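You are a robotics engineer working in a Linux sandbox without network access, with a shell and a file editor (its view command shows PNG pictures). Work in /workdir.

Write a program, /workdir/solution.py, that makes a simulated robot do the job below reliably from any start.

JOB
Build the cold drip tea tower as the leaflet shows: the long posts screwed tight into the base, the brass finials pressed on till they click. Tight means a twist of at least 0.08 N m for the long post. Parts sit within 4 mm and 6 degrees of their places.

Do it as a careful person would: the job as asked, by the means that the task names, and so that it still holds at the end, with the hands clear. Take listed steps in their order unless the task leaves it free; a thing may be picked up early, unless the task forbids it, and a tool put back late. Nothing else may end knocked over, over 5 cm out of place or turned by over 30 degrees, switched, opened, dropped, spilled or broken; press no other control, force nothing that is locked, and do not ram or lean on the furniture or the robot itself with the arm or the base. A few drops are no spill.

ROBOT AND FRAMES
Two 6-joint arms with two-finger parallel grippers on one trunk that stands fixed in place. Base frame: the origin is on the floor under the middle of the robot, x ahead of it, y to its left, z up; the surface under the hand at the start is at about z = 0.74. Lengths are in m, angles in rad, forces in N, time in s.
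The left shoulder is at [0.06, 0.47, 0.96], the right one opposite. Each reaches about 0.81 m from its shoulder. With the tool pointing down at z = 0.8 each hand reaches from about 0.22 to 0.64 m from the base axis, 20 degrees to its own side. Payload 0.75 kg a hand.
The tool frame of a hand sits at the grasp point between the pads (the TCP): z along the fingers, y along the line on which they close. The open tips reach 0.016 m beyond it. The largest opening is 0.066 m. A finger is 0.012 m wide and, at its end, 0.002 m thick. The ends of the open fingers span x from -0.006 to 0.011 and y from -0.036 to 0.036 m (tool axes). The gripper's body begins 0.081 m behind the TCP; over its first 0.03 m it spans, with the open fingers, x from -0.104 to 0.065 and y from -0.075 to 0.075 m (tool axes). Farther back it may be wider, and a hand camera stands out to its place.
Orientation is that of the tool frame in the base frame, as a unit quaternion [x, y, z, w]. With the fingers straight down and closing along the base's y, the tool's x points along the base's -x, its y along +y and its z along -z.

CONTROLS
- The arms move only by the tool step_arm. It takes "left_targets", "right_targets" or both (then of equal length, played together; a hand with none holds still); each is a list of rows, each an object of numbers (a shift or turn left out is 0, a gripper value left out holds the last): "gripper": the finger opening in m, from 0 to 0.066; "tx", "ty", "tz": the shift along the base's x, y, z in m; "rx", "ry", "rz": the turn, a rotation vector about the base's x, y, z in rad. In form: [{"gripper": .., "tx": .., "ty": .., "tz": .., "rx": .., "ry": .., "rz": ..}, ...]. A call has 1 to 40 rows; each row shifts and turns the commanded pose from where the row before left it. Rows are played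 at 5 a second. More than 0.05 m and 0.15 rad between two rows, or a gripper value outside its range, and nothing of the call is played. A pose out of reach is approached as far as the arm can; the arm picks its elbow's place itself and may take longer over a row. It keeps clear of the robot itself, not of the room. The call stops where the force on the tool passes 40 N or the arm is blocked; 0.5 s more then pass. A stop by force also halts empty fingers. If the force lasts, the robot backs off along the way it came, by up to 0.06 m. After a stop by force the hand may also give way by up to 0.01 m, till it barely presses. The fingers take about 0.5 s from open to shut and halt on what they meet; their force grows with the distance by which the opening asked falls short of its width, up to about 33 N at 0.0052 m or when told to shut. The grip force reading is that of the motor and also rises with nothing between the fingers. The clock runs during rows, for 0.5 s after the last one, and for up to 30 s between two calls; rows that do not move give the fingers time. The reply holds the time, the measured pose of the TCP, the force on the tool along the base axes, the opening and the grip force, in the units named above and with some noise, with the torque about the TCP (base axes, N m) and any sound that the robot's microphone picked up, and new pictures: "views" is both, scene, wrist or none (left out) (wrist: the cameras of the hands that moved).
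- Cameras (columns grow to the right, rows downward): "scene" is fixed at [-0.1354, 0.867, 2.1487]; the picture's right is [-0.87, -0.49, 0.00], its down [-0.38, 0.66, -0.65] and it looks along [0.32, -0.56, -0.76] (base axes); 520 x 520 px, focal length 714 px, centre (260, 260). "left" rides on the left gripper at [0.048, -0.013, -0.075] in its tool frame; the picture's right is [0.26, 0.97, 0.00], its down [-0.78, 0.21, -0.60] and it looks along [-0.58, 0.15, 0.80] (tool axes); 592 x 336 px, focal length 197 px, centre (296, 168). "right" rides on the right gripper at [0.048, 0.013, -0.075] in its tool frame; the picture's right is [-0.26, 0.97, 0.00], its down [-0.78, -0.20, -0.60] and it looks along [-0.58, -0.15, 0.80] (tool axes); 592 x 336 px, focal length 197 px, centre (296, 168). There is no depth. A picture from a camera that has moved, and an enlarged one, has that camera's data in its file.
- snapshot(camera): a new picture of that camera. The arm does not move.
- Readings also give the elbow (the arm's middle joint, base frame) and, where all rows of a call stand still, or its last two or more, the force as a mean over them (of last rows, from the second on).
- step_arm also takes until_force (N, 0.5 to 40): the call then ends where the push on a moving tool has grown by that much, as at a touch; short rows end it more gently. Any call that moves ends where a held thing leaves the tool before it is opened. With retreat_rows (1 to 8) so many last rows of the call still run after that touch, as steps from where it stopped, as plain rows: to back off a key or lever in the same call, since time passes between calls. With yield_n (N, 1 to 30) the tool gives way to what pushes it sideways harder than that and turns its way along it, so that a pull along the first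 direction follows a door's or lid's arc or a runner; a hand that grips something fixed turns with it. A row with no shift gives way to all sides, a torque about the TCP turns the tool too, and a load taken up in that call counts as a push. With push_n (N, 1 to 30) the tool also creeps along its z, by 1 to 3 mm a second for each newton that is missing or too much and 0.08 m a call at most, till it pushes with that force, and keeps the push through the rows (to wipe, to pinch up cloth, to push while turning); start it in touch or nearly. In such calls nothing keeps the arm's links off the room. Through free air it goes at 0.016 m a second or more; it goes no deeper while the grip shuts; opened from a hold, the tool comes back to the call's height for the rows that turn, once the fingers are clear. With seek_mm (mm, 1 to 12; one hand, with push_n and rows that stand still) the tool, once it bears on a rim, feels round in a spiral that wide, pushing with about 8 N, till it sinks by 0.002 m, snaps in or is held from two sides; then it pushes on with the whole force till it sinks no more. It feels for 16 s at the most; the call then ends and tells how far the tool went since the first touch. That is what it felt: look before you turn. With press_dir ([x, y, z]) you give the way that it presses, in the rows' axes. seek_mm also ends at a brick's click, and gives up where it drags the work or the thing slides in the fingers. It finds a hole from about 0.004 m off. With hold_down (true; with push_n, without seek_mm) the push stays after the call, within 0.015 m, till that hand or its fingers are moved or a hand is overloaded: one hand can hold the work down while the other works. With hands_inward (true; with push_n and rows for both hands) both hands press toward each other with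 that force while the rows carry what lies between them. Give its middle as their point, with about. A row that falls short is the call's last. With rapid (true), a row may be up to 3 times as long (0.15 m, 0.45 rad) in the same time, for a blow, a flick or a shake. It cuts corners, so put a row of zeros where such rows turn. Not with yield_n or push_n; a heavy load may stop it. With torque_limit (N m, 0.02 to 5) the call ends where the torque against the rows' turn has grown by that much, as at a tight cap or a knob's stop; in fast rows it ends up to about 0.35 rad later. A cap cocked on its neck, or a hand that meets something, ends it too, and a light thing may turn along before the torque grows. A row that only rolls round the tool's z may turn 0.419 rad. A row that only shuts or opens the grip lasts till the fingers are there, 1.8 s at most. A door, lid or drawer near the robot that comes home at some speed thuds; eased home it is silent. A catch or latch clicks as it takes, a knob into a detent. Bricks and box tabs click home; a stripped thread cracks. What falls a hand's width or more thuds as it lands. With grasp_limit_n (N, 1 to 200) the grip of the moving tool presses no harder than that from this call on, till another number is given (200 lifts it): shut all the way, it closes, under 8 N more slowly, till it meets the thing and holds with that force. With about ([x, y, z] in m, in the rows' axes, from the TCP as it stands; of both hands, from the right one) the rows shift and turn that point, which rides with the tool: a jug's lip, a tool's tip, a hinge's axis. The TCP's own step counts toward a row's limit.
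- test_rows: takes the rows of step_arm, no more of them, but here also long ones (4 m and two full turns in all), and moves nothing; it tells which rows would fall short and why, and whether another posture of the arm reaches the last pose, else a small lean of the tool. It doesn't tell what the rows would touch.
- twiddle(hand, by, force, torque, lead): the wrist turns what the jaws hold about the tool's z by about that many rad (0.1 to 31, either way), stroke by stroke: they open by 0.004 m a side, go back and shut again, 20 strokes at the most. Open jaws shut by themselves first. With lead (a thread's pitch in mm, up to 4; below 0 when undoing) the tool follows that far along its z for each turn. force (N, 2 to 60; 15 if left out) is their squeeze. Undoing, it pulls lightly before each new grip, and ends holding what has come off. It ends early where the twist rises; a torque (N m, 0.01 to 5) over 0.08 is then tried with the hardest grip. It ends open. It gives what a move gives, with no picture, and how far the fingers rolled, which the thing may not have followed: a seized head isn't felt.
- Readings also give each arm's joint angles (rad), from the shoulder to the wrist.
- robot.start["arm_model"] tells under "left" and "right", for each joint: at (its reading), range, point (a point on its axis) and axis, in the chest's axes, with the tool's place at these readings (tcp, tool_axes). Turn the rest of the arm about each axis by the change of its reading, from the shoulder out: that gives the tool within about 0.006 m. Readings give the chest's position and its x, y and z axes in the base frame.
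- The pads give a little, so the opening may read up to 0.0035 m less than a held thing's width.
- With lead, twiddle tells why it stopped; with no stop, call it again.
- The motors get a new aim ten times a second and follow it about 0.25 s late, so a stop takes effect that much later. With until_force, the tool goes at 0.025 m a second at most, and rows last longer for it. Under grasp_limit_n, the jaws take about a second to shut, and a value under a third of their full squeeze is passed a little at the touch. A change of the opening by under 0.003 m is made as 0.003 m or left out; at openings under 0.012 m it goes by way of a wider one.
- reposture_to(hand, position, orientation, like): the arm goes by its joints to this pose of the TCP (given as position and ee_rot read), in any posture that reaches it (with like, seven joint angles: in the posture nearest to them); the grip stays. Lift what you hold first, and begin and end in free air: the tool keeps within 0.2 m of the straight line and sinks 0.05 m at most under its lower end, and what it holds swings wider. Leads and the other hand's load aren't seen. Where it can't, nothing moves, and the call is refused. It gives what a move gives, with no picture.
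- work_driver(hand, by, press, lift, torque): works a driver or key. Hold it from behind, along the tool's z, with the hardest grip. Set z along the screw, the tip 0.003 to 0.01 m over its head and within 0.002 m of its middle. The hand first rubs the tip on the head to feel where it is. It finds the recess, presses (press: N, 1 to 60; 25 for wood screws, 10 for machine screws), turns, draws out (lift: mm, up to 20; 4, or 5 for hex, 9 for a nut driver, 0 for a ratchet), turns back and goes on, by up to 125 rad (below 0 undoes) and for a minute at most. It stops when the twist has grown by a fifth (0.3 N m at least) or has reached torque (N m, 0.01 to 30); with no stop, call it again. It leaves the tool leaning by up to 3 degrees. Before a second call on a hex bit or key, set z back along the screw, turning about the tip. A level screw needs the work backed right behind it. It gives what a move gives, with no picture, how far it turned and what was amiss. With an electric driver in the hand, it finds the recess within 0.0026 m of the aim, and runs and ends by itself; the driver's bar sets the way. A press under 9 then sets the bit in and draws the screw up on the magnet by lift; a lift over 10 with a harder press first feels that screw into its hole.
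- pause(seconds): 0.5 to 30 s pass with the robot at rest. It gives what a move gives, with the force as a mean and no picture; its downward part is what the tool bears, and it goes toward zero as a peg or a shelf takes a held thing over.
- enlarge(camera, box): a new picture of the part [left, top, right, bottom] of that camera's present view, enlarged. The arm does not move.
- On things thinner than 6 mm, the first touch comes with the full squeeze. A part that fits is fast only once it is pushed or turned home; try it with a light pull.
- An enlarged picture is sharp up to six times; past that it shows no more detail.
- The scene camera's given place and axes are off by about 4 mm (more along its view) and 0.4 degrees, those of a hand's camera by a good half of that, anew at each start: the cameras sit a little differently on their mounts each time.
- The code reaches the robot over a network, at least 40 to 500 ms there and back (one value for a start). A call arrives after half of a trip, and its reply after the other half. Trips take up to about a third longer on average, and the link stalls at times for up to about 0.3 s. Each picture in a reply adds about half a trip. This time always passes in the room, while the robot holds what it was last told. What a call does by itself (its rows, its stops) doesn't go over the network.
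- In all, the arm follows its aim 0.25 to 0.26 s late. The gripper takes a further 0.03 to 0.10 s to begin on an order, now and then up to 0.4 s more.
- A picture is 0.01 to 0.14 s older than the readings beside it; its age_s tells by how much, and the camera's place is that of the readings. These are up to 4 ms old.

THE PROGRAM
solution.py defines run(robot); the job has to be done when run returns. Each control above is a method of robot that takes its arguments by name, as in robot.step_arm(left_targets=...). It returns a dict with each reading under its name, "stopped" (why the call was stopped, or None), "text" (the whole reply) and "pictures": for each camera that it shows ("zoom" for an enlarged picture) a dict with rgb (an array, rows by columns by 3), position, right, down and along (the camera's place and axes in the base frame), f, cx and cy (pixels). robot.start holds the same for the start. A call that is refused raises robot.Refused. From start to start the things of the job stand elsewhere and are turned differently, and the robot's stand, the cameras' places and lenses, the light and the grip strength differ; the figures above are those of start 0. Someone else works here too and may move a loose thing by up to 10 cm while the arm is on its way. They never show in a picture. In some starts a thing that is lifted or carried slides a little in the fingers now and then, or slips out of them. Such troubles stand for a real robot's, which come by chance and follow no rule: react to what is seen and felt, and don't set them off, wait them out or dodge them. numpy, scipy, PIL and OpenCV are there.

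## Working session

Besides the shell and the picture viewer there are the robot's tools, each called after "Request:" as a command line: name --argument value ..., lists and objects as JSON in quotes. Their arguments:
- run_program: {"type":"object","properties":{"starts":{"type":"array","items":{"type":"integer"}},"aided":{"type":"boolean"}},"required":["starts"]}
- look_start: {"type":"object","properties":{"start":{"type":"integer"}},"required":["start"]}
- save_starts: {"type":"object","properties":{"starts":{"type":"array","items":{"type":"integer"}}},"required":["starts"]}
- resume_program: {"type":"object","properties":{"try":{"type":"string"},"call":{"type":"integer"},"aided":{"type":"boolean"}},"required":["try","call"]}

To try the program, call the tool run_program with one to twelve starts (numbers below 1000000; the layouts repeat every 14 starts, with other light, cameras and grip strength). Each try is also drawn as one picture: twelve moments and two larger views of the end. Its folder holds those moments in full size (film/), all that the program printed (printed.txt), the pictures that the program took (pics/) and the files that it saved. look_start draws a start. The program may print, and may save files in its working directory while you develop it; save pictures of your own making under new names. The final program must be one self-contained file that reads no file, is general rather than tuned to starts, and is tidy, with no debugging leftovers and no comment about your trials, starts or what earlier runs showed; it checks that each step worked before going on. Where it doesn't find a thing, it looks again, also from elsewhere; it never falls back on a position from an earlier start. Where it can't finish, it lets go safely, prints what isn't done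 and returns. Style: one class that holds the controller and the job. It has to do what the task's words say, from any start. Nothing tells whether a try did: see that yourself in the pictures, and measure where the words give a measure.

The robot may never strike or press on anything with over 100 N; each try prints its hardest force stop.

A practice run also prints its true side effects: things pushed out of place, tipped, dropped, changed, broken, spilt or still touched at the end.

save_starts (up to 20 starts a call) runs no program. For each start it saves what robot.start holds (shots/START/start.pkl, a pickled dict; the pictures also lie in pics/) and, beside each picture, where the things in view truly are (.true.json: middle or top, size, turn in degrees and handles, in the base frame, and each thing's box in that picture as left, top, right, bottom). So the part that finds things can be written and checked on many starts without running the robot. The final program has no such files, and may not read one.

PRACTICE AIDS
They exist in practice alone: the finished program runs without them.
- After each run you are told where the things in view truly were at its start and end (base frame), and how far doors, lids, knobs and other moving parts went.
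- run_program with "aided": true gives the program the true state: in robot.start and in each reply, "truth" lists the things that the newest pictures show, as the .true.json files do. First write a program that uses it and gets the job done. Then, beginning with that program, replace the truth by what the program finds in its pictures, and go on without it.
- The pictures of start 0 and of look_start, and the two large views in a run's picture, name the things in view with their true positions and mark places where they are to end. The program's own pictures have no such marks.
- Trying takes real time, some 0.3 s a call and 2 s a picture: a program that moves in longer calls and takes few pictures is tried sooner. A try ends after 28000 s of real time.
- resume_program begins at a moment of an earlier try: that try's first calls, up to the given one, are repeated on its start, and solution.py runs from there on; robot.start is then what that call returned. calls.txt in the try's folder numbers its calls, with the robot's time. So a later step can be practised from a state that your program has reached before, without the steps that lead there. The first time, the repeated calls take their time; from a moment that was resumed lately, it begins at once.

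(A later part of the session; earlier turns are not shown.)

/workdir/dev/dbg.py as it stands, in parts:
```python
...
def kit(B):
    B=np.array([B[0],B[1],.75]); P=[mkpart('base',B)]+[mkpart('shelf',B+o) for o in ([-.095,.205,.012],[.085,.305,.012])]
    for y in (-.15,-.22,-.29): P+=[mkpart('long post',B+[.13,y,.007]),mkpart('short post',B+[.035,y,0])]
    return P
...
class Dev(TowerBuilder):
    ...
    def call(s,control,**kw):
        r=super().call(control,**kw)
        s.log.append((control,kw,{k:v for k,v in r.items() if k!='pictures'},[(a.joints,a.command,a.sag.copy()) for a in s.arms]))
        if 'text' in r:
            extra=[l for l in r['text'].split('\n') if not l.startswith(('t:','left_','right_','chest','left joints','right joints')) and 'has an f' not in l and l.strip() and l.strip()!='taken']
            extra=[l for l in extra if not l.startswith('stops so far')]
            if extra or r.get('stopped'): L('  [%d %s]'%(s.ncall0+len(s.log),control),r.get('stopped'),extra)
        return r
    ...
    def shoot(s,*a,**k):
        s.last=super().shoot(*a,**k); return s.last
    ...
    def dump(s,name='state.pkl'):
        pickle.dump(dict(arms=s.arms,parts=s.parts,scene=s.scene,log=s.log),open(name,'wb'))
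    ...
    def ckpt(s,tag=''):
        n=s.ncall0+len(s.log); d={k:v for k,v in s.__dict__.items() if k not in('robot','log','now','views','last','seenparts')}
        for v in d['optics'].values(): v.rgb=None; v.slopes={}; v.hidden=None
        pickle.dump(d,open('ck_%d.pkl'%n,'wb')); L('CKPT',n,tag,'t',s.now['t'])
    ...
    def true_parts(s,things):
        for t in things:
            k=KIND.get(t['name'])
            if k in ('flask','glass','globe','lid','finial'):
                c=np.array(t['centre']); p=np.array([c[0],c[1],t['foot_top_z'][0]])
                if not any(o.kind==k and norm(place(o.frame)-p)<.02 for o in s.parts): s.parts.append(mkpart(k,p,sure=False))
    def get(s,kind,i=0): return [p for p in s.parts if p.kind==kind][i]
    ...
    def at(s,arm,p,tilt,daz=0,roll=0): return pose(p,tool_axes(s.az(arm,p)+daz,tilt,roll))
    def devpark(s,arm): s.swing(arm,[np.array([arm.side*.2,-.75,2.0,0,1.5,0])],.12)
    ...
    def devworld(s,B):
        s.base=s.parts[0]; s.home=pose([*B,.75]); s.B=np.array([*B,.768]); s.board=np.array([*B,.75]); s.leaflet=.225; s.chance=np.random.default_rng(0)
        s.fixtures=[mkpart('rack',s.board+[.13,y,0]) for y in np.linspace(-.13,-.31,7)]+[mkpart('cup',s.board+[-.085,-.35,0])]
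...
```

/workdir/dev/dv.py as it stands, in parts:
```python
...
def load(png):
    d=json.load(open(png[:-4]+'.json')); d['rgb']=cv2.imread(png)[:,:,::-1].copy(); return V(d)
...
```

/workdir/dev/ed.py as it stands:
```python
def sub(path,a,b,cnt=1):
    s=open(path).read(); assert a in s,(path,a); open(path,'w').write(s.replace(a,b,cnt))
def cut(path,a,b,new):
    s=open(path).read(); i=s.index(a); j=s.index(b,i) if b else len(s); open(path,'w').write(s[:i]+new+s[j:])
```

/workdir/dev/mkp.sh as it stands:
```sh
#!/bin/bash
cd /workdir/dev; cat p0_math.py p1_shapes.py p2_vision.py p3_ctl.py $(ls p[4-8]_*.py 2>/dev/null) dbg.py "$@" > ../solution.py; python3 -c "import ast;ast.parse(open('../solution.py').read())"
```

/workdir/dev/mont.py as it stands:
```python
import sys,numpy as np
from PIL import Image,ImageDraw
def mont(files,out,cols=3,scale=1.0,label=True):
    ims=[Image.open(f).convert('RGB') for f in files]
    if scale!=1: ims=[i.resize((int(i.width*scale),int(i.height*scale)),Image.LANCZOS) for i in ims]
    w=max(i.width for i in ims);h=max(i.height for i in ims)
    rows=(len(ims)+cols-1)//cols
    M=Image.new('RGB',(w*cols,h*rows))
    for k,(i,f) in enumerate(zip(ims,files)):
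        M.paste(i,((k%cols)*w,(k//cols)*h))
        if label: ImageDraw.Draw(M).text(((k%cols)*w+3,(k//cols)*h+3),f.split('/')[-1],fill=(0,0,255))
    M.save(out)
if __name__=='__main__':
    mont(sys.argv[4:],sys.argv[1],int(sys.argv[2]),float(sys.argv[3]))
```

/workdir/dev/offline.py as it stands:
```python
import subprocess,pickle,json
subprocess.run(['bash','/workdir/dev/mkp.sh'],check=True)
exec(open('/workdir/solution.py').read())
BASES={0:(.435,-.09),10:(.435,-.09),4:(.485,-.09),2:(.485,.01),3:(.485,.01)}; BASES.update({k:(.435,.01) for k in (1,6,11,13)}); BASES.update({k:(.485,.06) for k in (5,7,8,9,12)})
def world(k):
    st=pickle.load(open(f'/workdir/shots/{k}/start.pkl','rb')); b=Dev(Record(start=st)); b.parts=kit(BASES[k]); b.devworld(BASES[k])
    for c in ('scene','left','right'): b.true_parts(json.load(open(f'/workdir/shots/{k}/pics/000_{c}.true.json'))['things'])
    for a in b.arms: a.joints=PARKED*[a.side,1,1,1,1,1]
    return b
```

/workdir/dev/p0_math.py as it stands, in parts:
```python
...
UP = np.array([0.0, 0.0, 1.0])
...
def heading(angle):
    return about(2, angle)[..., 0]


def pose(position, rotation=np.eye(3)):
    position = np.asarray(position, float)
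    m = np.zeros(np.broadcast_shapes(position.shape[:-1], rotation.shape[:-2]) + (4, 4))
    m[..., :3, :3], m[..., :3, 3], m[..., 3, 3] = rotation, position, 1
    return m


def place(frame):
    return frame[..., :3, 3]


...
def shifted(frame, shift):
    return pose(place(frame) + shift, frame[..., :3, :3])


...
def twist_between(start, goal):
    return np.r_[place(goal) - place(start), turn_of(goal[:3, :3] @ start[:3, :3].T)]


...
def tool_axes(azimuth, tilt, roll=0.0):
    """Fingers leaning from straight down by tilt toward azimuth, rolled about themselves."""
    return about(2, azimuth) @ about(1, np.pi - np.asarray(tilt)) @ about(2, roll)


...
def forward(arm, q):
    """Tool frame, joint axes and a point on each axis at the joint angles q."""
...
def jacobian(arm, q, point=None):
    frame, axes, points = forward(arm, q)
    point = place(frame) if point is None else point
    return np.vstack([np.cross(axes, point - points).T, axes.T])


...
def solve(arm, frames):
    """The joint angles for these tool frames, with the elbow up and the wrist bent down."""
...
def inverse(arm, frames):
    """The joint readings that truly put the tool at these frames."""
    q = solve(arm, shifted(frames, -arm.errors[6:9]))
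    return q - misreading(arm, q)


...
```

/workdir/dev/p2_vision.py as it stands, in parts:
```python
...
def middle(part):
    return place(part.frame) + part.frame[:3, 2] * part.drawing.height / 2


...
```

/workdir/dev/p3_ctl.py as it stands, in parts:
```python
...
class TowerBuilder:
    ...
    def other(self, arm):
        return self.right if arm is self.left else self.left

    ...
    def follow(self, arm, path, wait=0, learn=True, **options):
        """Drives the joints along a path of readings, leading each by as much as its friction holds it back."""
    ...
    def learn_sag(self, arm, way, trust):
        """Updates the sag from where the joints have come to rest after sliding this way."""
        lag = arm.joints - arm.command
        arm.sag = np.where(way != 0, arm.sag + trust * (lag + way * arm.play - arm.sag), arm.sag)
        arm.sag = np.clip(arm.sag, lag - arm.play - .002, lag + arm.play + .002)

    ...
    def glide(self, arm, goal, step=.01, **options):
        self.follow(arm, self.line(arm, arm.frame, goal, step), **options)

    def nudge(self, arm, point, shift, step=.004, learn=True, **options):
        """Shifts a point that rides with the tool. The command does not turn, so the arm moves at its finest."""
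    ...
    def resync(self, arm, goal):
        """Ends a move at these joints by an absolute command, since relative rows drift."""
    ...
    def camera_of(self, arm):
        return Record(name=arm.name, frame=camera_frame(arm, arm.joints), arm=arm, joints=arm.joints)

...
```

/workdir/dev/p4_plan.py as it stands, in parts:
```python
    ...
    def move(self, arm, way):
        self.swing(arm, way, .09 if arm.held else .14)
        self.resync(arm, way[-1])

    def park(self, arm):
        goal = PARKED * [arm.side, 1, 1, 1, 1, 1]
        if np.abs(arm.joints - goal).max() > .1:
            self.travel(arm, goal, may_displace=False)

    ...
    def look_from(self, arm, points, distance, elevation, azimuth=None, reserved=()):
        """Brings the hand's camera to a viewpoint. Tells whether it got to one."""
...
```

Request:
resume_program --try "019_start6" --call 280 --aided true

```text
start 6: the program ran to its end; ended at 821 s after 123 calls; force stops 0; side effects: dt leaves is still touched; picture: runs/022_start6/film.png
truly, at the start (base frame, m): ring shelf middle [0.52, 0.315, 0.767], turned -90.0 degrees; ring shelf middle [0.34, 0.215, 0.767], turned -90.0 degrees; short post middle [0.47, -0.14, 0.802], turned -90.0 degrees; short post middle [0.47, -0.21, 0.802], turned -90.0 degrees; short post middle [0.47, -0.28, 0.802], turned -90.0 degrees; tea flask middle [0.298, -0.155, 0.795], turned -57.0 degrees; leaf glass middle [0.479, -0.359, 0.786], turned 92.0 degrees; water globe middle [0.285, -0.414, 0.803], turned 63.0 degrees; globe lid middle [0.513, 0.175, 0.765], turned 132.0 degrees; long post middle [0.565, -0.14, 0.836], turned 90.0 degrees; brass finial middle [0.585, 0.163, 0.763], turned 53.0 degrees; long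 post middle [0.565, -0.21, 0.836], turned 90.0 degrees; brass finial middle [0.58, 0.115, 0.763], turned 90.0 degrees; long post middle [0.565, -0.28, 0.836], turned 90.0 degrees; brass finial middle [0.58, 0.055, 0.763], turned 90.0 degrees; wiper cage middle [0.47, -0.8, 0.775], turned -90.0 degrees
truly, at the end (base frame, m): ring shelf middle [0.52, 0.316, 0.767], turned -90.0 degrees; ring shelf middle [0.428, 0.001, 0.898], turned 26.0 degrees; short post middle [0.47, -0.139, 0.802], turned -90.0 degrees; short post middle [0.47, -0.209, 0.802], turned -90.0 degrees; short post middle [0.47, -0.279, 0.802], turned -90.0 degrees; tea flask middle [0.429, 0.002, 0.813], turned 40.0 degrees; leaf glass middle [0.426, 0.0, 0.939], turned 27.0 degrees; water globe middle [0.285, -0.414, 0.803], turned 63.0 degrees; globe lid middle [0.513, 0.176, 0.765], turned 132.0 degrees; long post middle [0.391, -0.053, 0.838], turned 89.0 degrees; brass finial middle [0.585, 0.164, 0.763], turned 53.0 degrees; long post middle [0.399, 0.061, 0.838], turned 126.0 degrees; brass finial middle [0.58, 0.116, 0.763], turned 90.0 degrees; long post middle [0.493, -0.003, 0.838], turned 121.0 degrees; brass finial middle [0.58, 0.056, 0.763], turned 90.0 degrees; tower base middle [0.428, 0.002, 0.761], turned -94.0 degrees
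glass r)
    ~~~~~~~~^^^^^^^^^^^^^^^^^^^^
  File "solution.py", line 1211, in aim
    raise Setback(f"the {part.kind} can't be aimed at its place")
<run_path>.Setback: the glass can't be aimed at its place
```

```bash
cd /workdir/runs/022_start6; cut -c1-150 log.txt; ls *.png; python3 ../../dev/mont.py /tmp/m.png 2 1 d00[1-2]* d00[4-5]*
```

```text
== shelf left cost 1.5 tilt 0.16 cpu 1.9 t 688.1 final
   293 t703 shelf 73 0.85 [  0.   -0.3  -0.1  -7.4 -10.1   5.2] F [-0.4  1.6 -0.7] w65.9
   303 t731 shelf 206 0.81 [ -0.6   0.6 -10.3  -3.3   3.4  -2. ] F [ 1.1 -0.8 -0.8] w53.3
   306 t733 shelf 207 0.75 [-0.4  0.7 -2.3 -1.5  5.1 -0.1] F [ 2.8 -2.9 -0.2] w53.3
   309 t734 shelf 204 0.75 [ 0.2 -0.6  1.5 -5.5  2.8 -3.2] F [ 1.7 -3.  -1.3] w53.3
   310 t736 shelf 204 0.75 [21.3] F [ 2.9 -2.8  0.5] w53.3
   313 t738 shelf 207 0.75 [ 0.7  2.1  2.1  0.5  4.4 -7.2] F [-2.7  2.7 -1.6] w53.3
   316 t739 shelf 208 0.78 [-2.6 -0.8 -2.2 -2.4  0.3  0.6] F [-0.7  1.3 -3. ] w53.3
   319 t741 shelf 204 0.76 [ 0.2  0.2  3.1  2.4  3.8 -3.4] F [ 3.6 -5.3 -1.8] w53.3
   322 t742 shelf 203 0.78 [ 1.3  0.7  0.2  0.5  2.4 -3.8] F [-0.9  1.8 -2.6] w53.3
   325 t744 shelf 206 0.76 [-2.3 -1.3  1.5  3.6  5.  -3.3] F [ 3.8 -4.9 -1.4] w53.3
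   328 t745 shelf 205 0.78 [ 1.9  0.4 -0.1  4.3  5.3 -2.4] F [ 3.7 -4.3 -2. ] w53.3
   331 t746 shelf 205 0.77 [-1.5  0.   1.  10.6  9.7 -4.3] F [ 2.7 -4.3 -0.4] w53.3
   334 t748 shelf 205 0.73 [ 0.8 -0.4 -1.7  9.8  9.6  0. ] F [ 3.1 -5.  -1. ] w53.3
   335 t750 shelf 205 0.73 [18.2] F [ 2.  -3.5 -0.8] w53.3
   336 t752 shelf 205 0.73 [1.6] F [-1.9  0.9  7.6] w53.3
   340 t756 shelf 206 0.80 [-0.8  1.  -0.3 -2.   0.7  2.4] F [ 0.3  0.9 -1.9] w65.9
   truth  shelf [([0.428, 0.001, 0.898], 26.0, 0, [0.893, 0.903])] est mid [428.3   1.2 898.3] z0 893.3 lean [-0.7 -2. ]
   truth  base [([0.428, 0.002, 0.761], -94.0, 0, [0.75, 0.772])] est mid [427.5   2.3 761.3] z0 750.3 lean [-6.2  2.1]
CKPT 342 shelf t 755.5
== glass right cost 1.0 tilt 0.72 cpu 0.9 t 755.5 final
   350 t769 glass 168 0.61 [ 0.2  0.3  0.3 10.4  7.4  2.6] F [1.2 0.3 0.2] w65.9
   360 t797 glass 207 0.38 [ -3.5  -1.7 -17.6 -13.8  62.1   0. ] F [ 1.2  1.4 -2.2] w52.2
   362 t797 glass 179 0.49 [ -3.3  -1.9 -20.2 -22.8 118.6   0. ] F [ 1.2  1.4 -2.2] w52.2
   365 t799 glass 194 0.43 [ 1.8  0.5  2.8  7.1 -4.1  0. ] F [-2.  -3.8 -2.4] w52.2
   368 t801 glass 194 0.45 [-0.6 -1.2  0.   6.2 -8.3  0. ] F [-3.  -4.4 -3.2] w52.2
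   371 t802 glass 201 0.39 [-0.4  0.4 -0.8 -1.3 -9.6  0. ] F [-2.5 -2.5 -1.6] w52.2
   373 t802 glass 199 0.40 [ -0.5   0.2  -1.2   0.6 -13.5   0. ] F [-2.5 -2.5 -1.6] w52.2
   375 t802 glass 201 0.43 [ -0.5   0.1  -1.5   6.9 -12.7   0. ] F [-2.5 -2.5 -1.6] w52.2
   376 t806 glass 201 0.43 [28.6] F [3.2 1.4 3.9] w52.2
   379 t807 glass 225 0.46 [   5.1    1.     6.2   67.2 -195.9    0. ] F [-3.  -3.2 -1.8] w52.2
   382 t810 glass 217 0.48 [ 1.6 -3.5 -0.3 -6.6 -5.2  0. ] F [ 2.2  4.6 -1.5] w52.2
   385 t812 glass 234 0.43 [-1.5  2.3 -1.  -3.8 -9.8  0. ] F [ 2.3  3.3 -1.1] w52.2
   388 t814 glass 236 0.43 [  0.4  -1.2  -0.2 -23.6   9.9   0. ] F [1.4 0.8 0.2] w52.2
   391 t815 glass 234 0.43 [ 0.2  1.4  0.2 -8.5 -5.8  0. ] F [-0.6 -1.  -1. ] w52.2
   394 t817 glass 232 0.46 [ -0.8  -1.1  -1.6 -22.    2.2   0. ] F [-1.2 -3.  -0.7] w52.2
   397 t818 glass 235 0.39 [  1.    0.6   1.  -16.5   4.9   0. ] F [ 1.2  3.7 -1.2] w52.2
   399 t818 glass 239 0.37 [  0.9   0.6   1.1 -22.7   2.    0. ] F [ 1.2  3.7 -1.2] w52.2
   401 t818 glass 240 0.37 [  0.7   0.5   0.9 -22.7   9.5   0. ] F [ 1.2  3.7 -1.2] w52.2
   403 t818 glass 238 0.39 [  0.9   0.7   0.9 -19.2  11.1   0. ] F [ 1.2  3.7 -1.2] w52.2
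Traceback (most recent call last):
  File "solution.py", line 1452, in go
    b.fit_part(g,step)
    ~~~~~~~~~~^^^^^^^^
  File "solution.py", line 1337, in fit_part
    watcher = self.put(grasp, step)
  File "solution.py", line 1229, in put
    self.aim(arm, step, watcher)
    ~~~~~~~~^^^^^^^^^^^^^^^^^^^^
  File "solution.py", line 1211, in aim
    raise Setback(f"the {part.kind} can't be aimed at its place")
<run_path>.Setback: the glass can't be aimed at its place

CKPT 403 fail t 818.5
d001_leftshelf.png
d002_rightshelf.png
d003_leftfail.png
d004_rightfail.png
d005_leftfail.png
film.png
```

View /tmp/m.png

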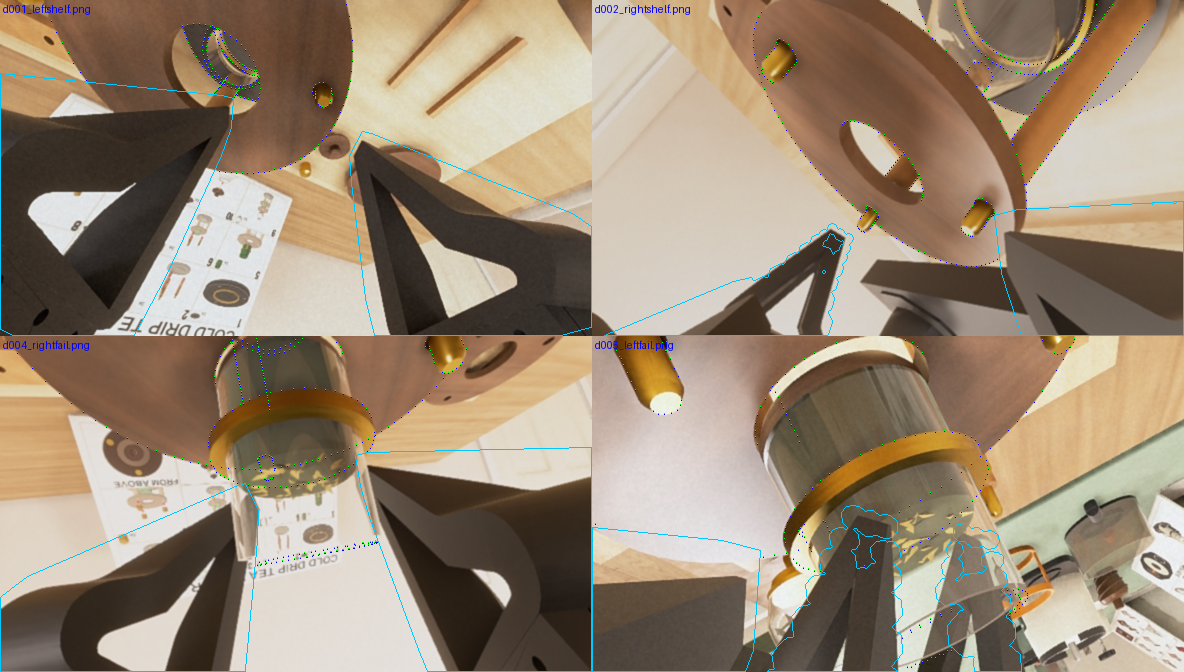

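```bash
cd /workdir/dev; cat > a9.py <<'EOF'
exec(open('/workdir/dev/offline.py').read())
for st in (0,2):
    arm,D=pickle.load(open(f'/workdir/runs/021_start{st}/D.pkl','rb'))
    n=0
    for a,b in zip(D,D[1:]):
        if b[0]=='start':
            n+=1
            if n==2: break
        if b[0] in('nudge',): print(st,' '.join('%5.1f/%5.1f |'%(1e3*(b[1][j]-a[1][j]),1e3*(b[1][j]-b[2][j])) for j in range(6)))
EOF
python3 a9.py; cd /workdir/runs/022_start6; ls pics | sed -n 1,200p | grep png | tr '\n' ' '
```

```text
0  -2.1/  3.5 |  18.4/ 14.5 | -38.6/  6.5 |  -1.9/ -2.4 |  26.8/  7.2 |   9.5/ -3.5 |
0   3.9/ -8.8 |   0.9/ 19.9 | -10.3/  4.0 |  -6.5/ -2.2 |   2.7/  9.2 |  22.1/ -3.3 |
0   2.8/ -8.2 |  -0.9/ 18.8 |  -0.3/  6.9 |  -1.4/ -2.2 |   0.5/  8.4 |   3.2/ -3.9 |
0  -0.2/  3.9 |   0.4/ 14.9 |  -0.2/  8.4 |   0.6/ -5.2 |   0.6/  4.2 |  -4.7/  3.8 |
0   1.9/ -7.3 |  -3.7/ 37.8 |  14.7/  1.0 |  -1.0/ -1.9 |  -2.4/  5.5 |   4.7/ -5.9 |
0  -0.4/  4.1 |   6.3/ 15.0 |  -9.5/  8.2 |   1.0/ -6.7 |  -0.8/  8.1 |  -8.2/  4.0 |
0   1.4/ -7.6 |  -0.6/ 42.8 |   0.2/ -9.8 |  -1.8/ -2.9 |   1.1/  8.3 |  10.5/ -3.4 |
0   3.9/ -7.7 |   0.5/ 18.0 |  -6.6/  6.5 |  -0.1/ -2.6 |  -4.9/  7.8 |   1.2/ -4.4 |
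0   2.5/ -6.0 | -13.0/ 40.8 |  23.6/ -5.4 |  -0.3/ -2.6 |  -0.3/  7.7 |   2.1/ -3.2 |
0   2.1/ -5.8 |  -5.8/ 37.0 |  11.1/  1.9 |  -0.5/ -3.1 |  -6.3/  3.9 |   1.6/ -2.1 |
2  -0.4/  8.3 |  16.8/  7.8 | -29.6/ 18.8 |  -2.1/ -6.7 |  24.3/ -4.1 |  15.5/  0.2 |
2   7.6/ -3.1 |   1.7/ 16.9 |  -7.0/ 15.3 |  -6.6/ -6.2 |   2.6/  0.4 |  21.8/ -1.5 |
2   2.9/ -3.2 |  -0.0/ 16.3 |  -0.2/ 17.3 |  -1.3/ -6.3 |  -1.3/ -0.6 |   3.6/ -1.5 |
2  -2.4/  6.6 |  -0.8/ 11.0 |   0.2/ 19.3 |   0.1/ -9.8 |   1.5/ -3.7 |  -3.1/  7.9 |
2   1.6/ -4.2 |  -6.0/ 30.6 |   4.5/  1.4 |  -0.1/ -6.1 |   2.0/  2.7 |   3.7/ -1.3 |
2  -3.5/  4.2 |   0.8/  3.3 |   1.7/ 22.5 |   0.3/-10.7 |  -1.5/  1.6 |  -8.3/  6.3 |
2   3.3/ -4.5 |  -2.3/ 32.2 |   2.3/  1.6 |  -0.3/ -6.2 |   0.1/  1.9 |   5.8/ -3.3 |
2   4.3/ -4.2 |  -0.1/ 10.5 |  -3.2/ 19.4 |  -1.0/ -6.4 |  -1.9/  2.9 |   4.8/ -1.7 |
2   1.2/ -4.5 | -13.7/ 33.4 |  18.5/ -3.3 |  -1.2/ -8.4 |  -2.0/  5.5 |   2.4/  2.3 |
2   0.8/ -5.0 |  -2.4/ 32.3 |   6.2/  1.3 |   1.8/ -6.3 |  -2.6/  3.9 |  -1.9/ -0.6 |
329_scene.png 335_zoom.png 337_zoom.png 352_zoom.png 353_zoom.png 355_zoom.png 356_zoom.png 358_zoom.png 359_zoom.png 362_zoom.png 363_zoom.png 365_zoom.png 366_zoom.png 368_zoom.png 369_zoom.png 371_zoom.png 372_zoom.png 374_zoom.png 375_zoom.png 377_zoom.png 378_zoom.png 380_zoom.png 381_zoom.png 383_zoom.png 384_zoom.png 389_zoom.png 390_zoom.png 391_scene.png 392_scene.png 396_zoom.png 398_zoom.png 410_zoom.png 411_zoom.png 412_zoom.png 413_zoom.png 415_zoom.png 416_zoom.png 418_zoom.png 419_zoom.png 421_zoom.png 422_zoom.png 423_zoom.png 424_zoom.png 425_zoom.png 426_zoom.png 429_zoom.png 430_zoom.png 432_zoom.png 433_zoom.png 435_zoom.png 436_zoom.png 438_zoom.png 439_zoom.png 441_zoom.png 442_zoom.png 444_zoom.png 445_zoom.png 447_zoom.png 448_zoom.png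 449_zoom.png 450_zoom.png 451_zoom.png 452_zoom.png 453_zoom.png 454_zoom.png 
```

```bash
cd /workdir/dev; cat > e14.py <<'EOF'
def run(robot):
    b=Dev(robot); V=[]; T={}
    def keep(tag,cam,*a):
        v=b.shoot(cam,*a); r=b.raw
        for t in r.get('truth',[]): T[(t['name'],tuple(np.round(t.get('centre',[0]),2)))]=t
        V.append(dict(tag=tag,name=cam.name,pic=r['pictures'].get('zoom') or r['pictures'][cam.name],joints=[a.joints for a in b.arms],widths=[a.width for a in b.arms]))
    for a in b.arms: b.resync(a,a.joints)
    for a in b.arms: b.devpark(a)
    keep('whole',b.scene)
    for x in (.37,.61):
        for y in (-.39,-.13,.13,.39): keep('tile',b.scene,np.array([x,y,.77]),.2)
    B=[t['centre'][:2] for t in list(T.values())+robot.start['truth'] if t['name']=='tower base'][0]
    b.parts=kit(B); b.devworld(B); B3=np.array([*B,0])
    for arm in b.arms:
        az=b.az(arm,B3); S=arm.shoulder*[1,1,0]
        for r,z,da,tilt,daz,roll in [(.53,1.03,0,.7,0,2.3),(.42,1.03,-.1,.15,0,0),(.53,1.03,-.25,.7,.2,-2.3),(.5,1.0,.1,.5,.6,.8),(.5,1.0,-.1,.5,-.6,-.8),(.45,1.0,0,.45,0,0),(.5,1.05,-.55,.7,0,2.3),(.33,1.05,-.55,.15,0,0)]:
            b.move(arm,[inverse(arm,b.at(arm,S+r*heading(az+arm.side*-da)+z*UP,tilt,daz,roll))]); keep('cal',b.camera_of(arm))
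        b.devpark(arm)
    b.true_parts(list(T.values()))
    for p in b.parts:
        if p.kind in('flask','glass','globe','lid') or (p.kind=='finial' and place(p.frame)[0]>.62):
            arm=b.left if place(p.frame)[1]>B[1] else b.right; b.park(b.other(arm))
            if b.look_from(arm,middle(p),.2,.8): keep(p.kind,b.camera_of(arm),middle(p),.1)
    pickle.dump(dict(views=V,truth=list(T.values()),start={k:v for k,v in robot.start.items() if k!='truth'}),open('V.pkl','wb'))
    b.park(b.left); arm=b.right; b.park(arm); rng=np.random.default_rng(1); D=[]
    P=np.array([.42,-.05,1.03])
    def steer(point,shift,mode):
        J=jacobian(arm,arm.joints,point); down=np.linalg.solve(J,np.r_[0,0,1,0,0,0])
        W=np.zeros((6,3)); W[3:]=np.eye(3); A=np.c_[down,W]
        q=arm.joints+A@np.linalg.solve((J@A)[[0,1,2,5]],np.r_[shift,0])
        if mode=='rows': return b.follow(arm,np.linspace(arm.joints,q,3)[1:])
        way=np.sign(q-arm.joints)*(np.abs(q-arm.joints)>.001); c=np.where(way!=0,q-arm.sag+way*arm.play,arm.command); s=arm.joints; f=forward(arm,c)[0]
        b.call('reposture_to',hand=arm.name,position=place(f).tolist(),orientation=Rotation.from_matrix(f[:3,:3]).as_quat().tolist(),like=np.insert(arm.sign*c,2,0).tolist()); arm.command=c
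        b.learn_sag(arm,way*(np.abs(arm.joints-s)>.003),.6)
    for az,tilt in ((50,.65),(95,.7)):
        F=pose(P,tool_axes(np.radians(az),tilt)); hold=np.linalg.inv(F)@pose(P-.06*UP); b.move(arm,[inverse(arm,shifted(F,.03*UP))])
        for trial in range(3):
            for mode in ('nudge','rows','joints'):
                b.move(arm,[inverse(arm,shifted(F,.025*UP))]); b.glide(arm,F,step=.007); goal=place(arm.frame@hold)+rng.normal(0,.001,3)*[1,1,0]
                for dz in (.004,.004,.004,.007):
                    goal=goal-dz*UP; p=place(arm.frame@hold)
                    if mode=='nudge': b.nudge(arm,p,goal-p)
                    else: steer(p,goal-p,mode)
                    D.append((az,mode,dz,place(arm.frame@hold)-goal,twist_between(F,arm.frame)[3:],arm.joints,arm.command))
    pickle.dump(D,open('D.pkl','wb'))
EOF
python3 - <<'EOF'
from ed import *
sub('dbg.py',"        r=super().call(control,**kw)\n","        r=s.raw=super().call(control,**kw)\n")
sub('dbg.py',"('robot','log','now',","('robot','raw','log','now',")
EOF
./mkp.sh e14.py; cd ../runs/022_start6/pics; python3 /workdir/dev/mont.py /tmp/m.png 2 1 396_zoom.png 398_zoom.png 415_zoom.png 416_zoom.png
```

```text
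(no output)
```

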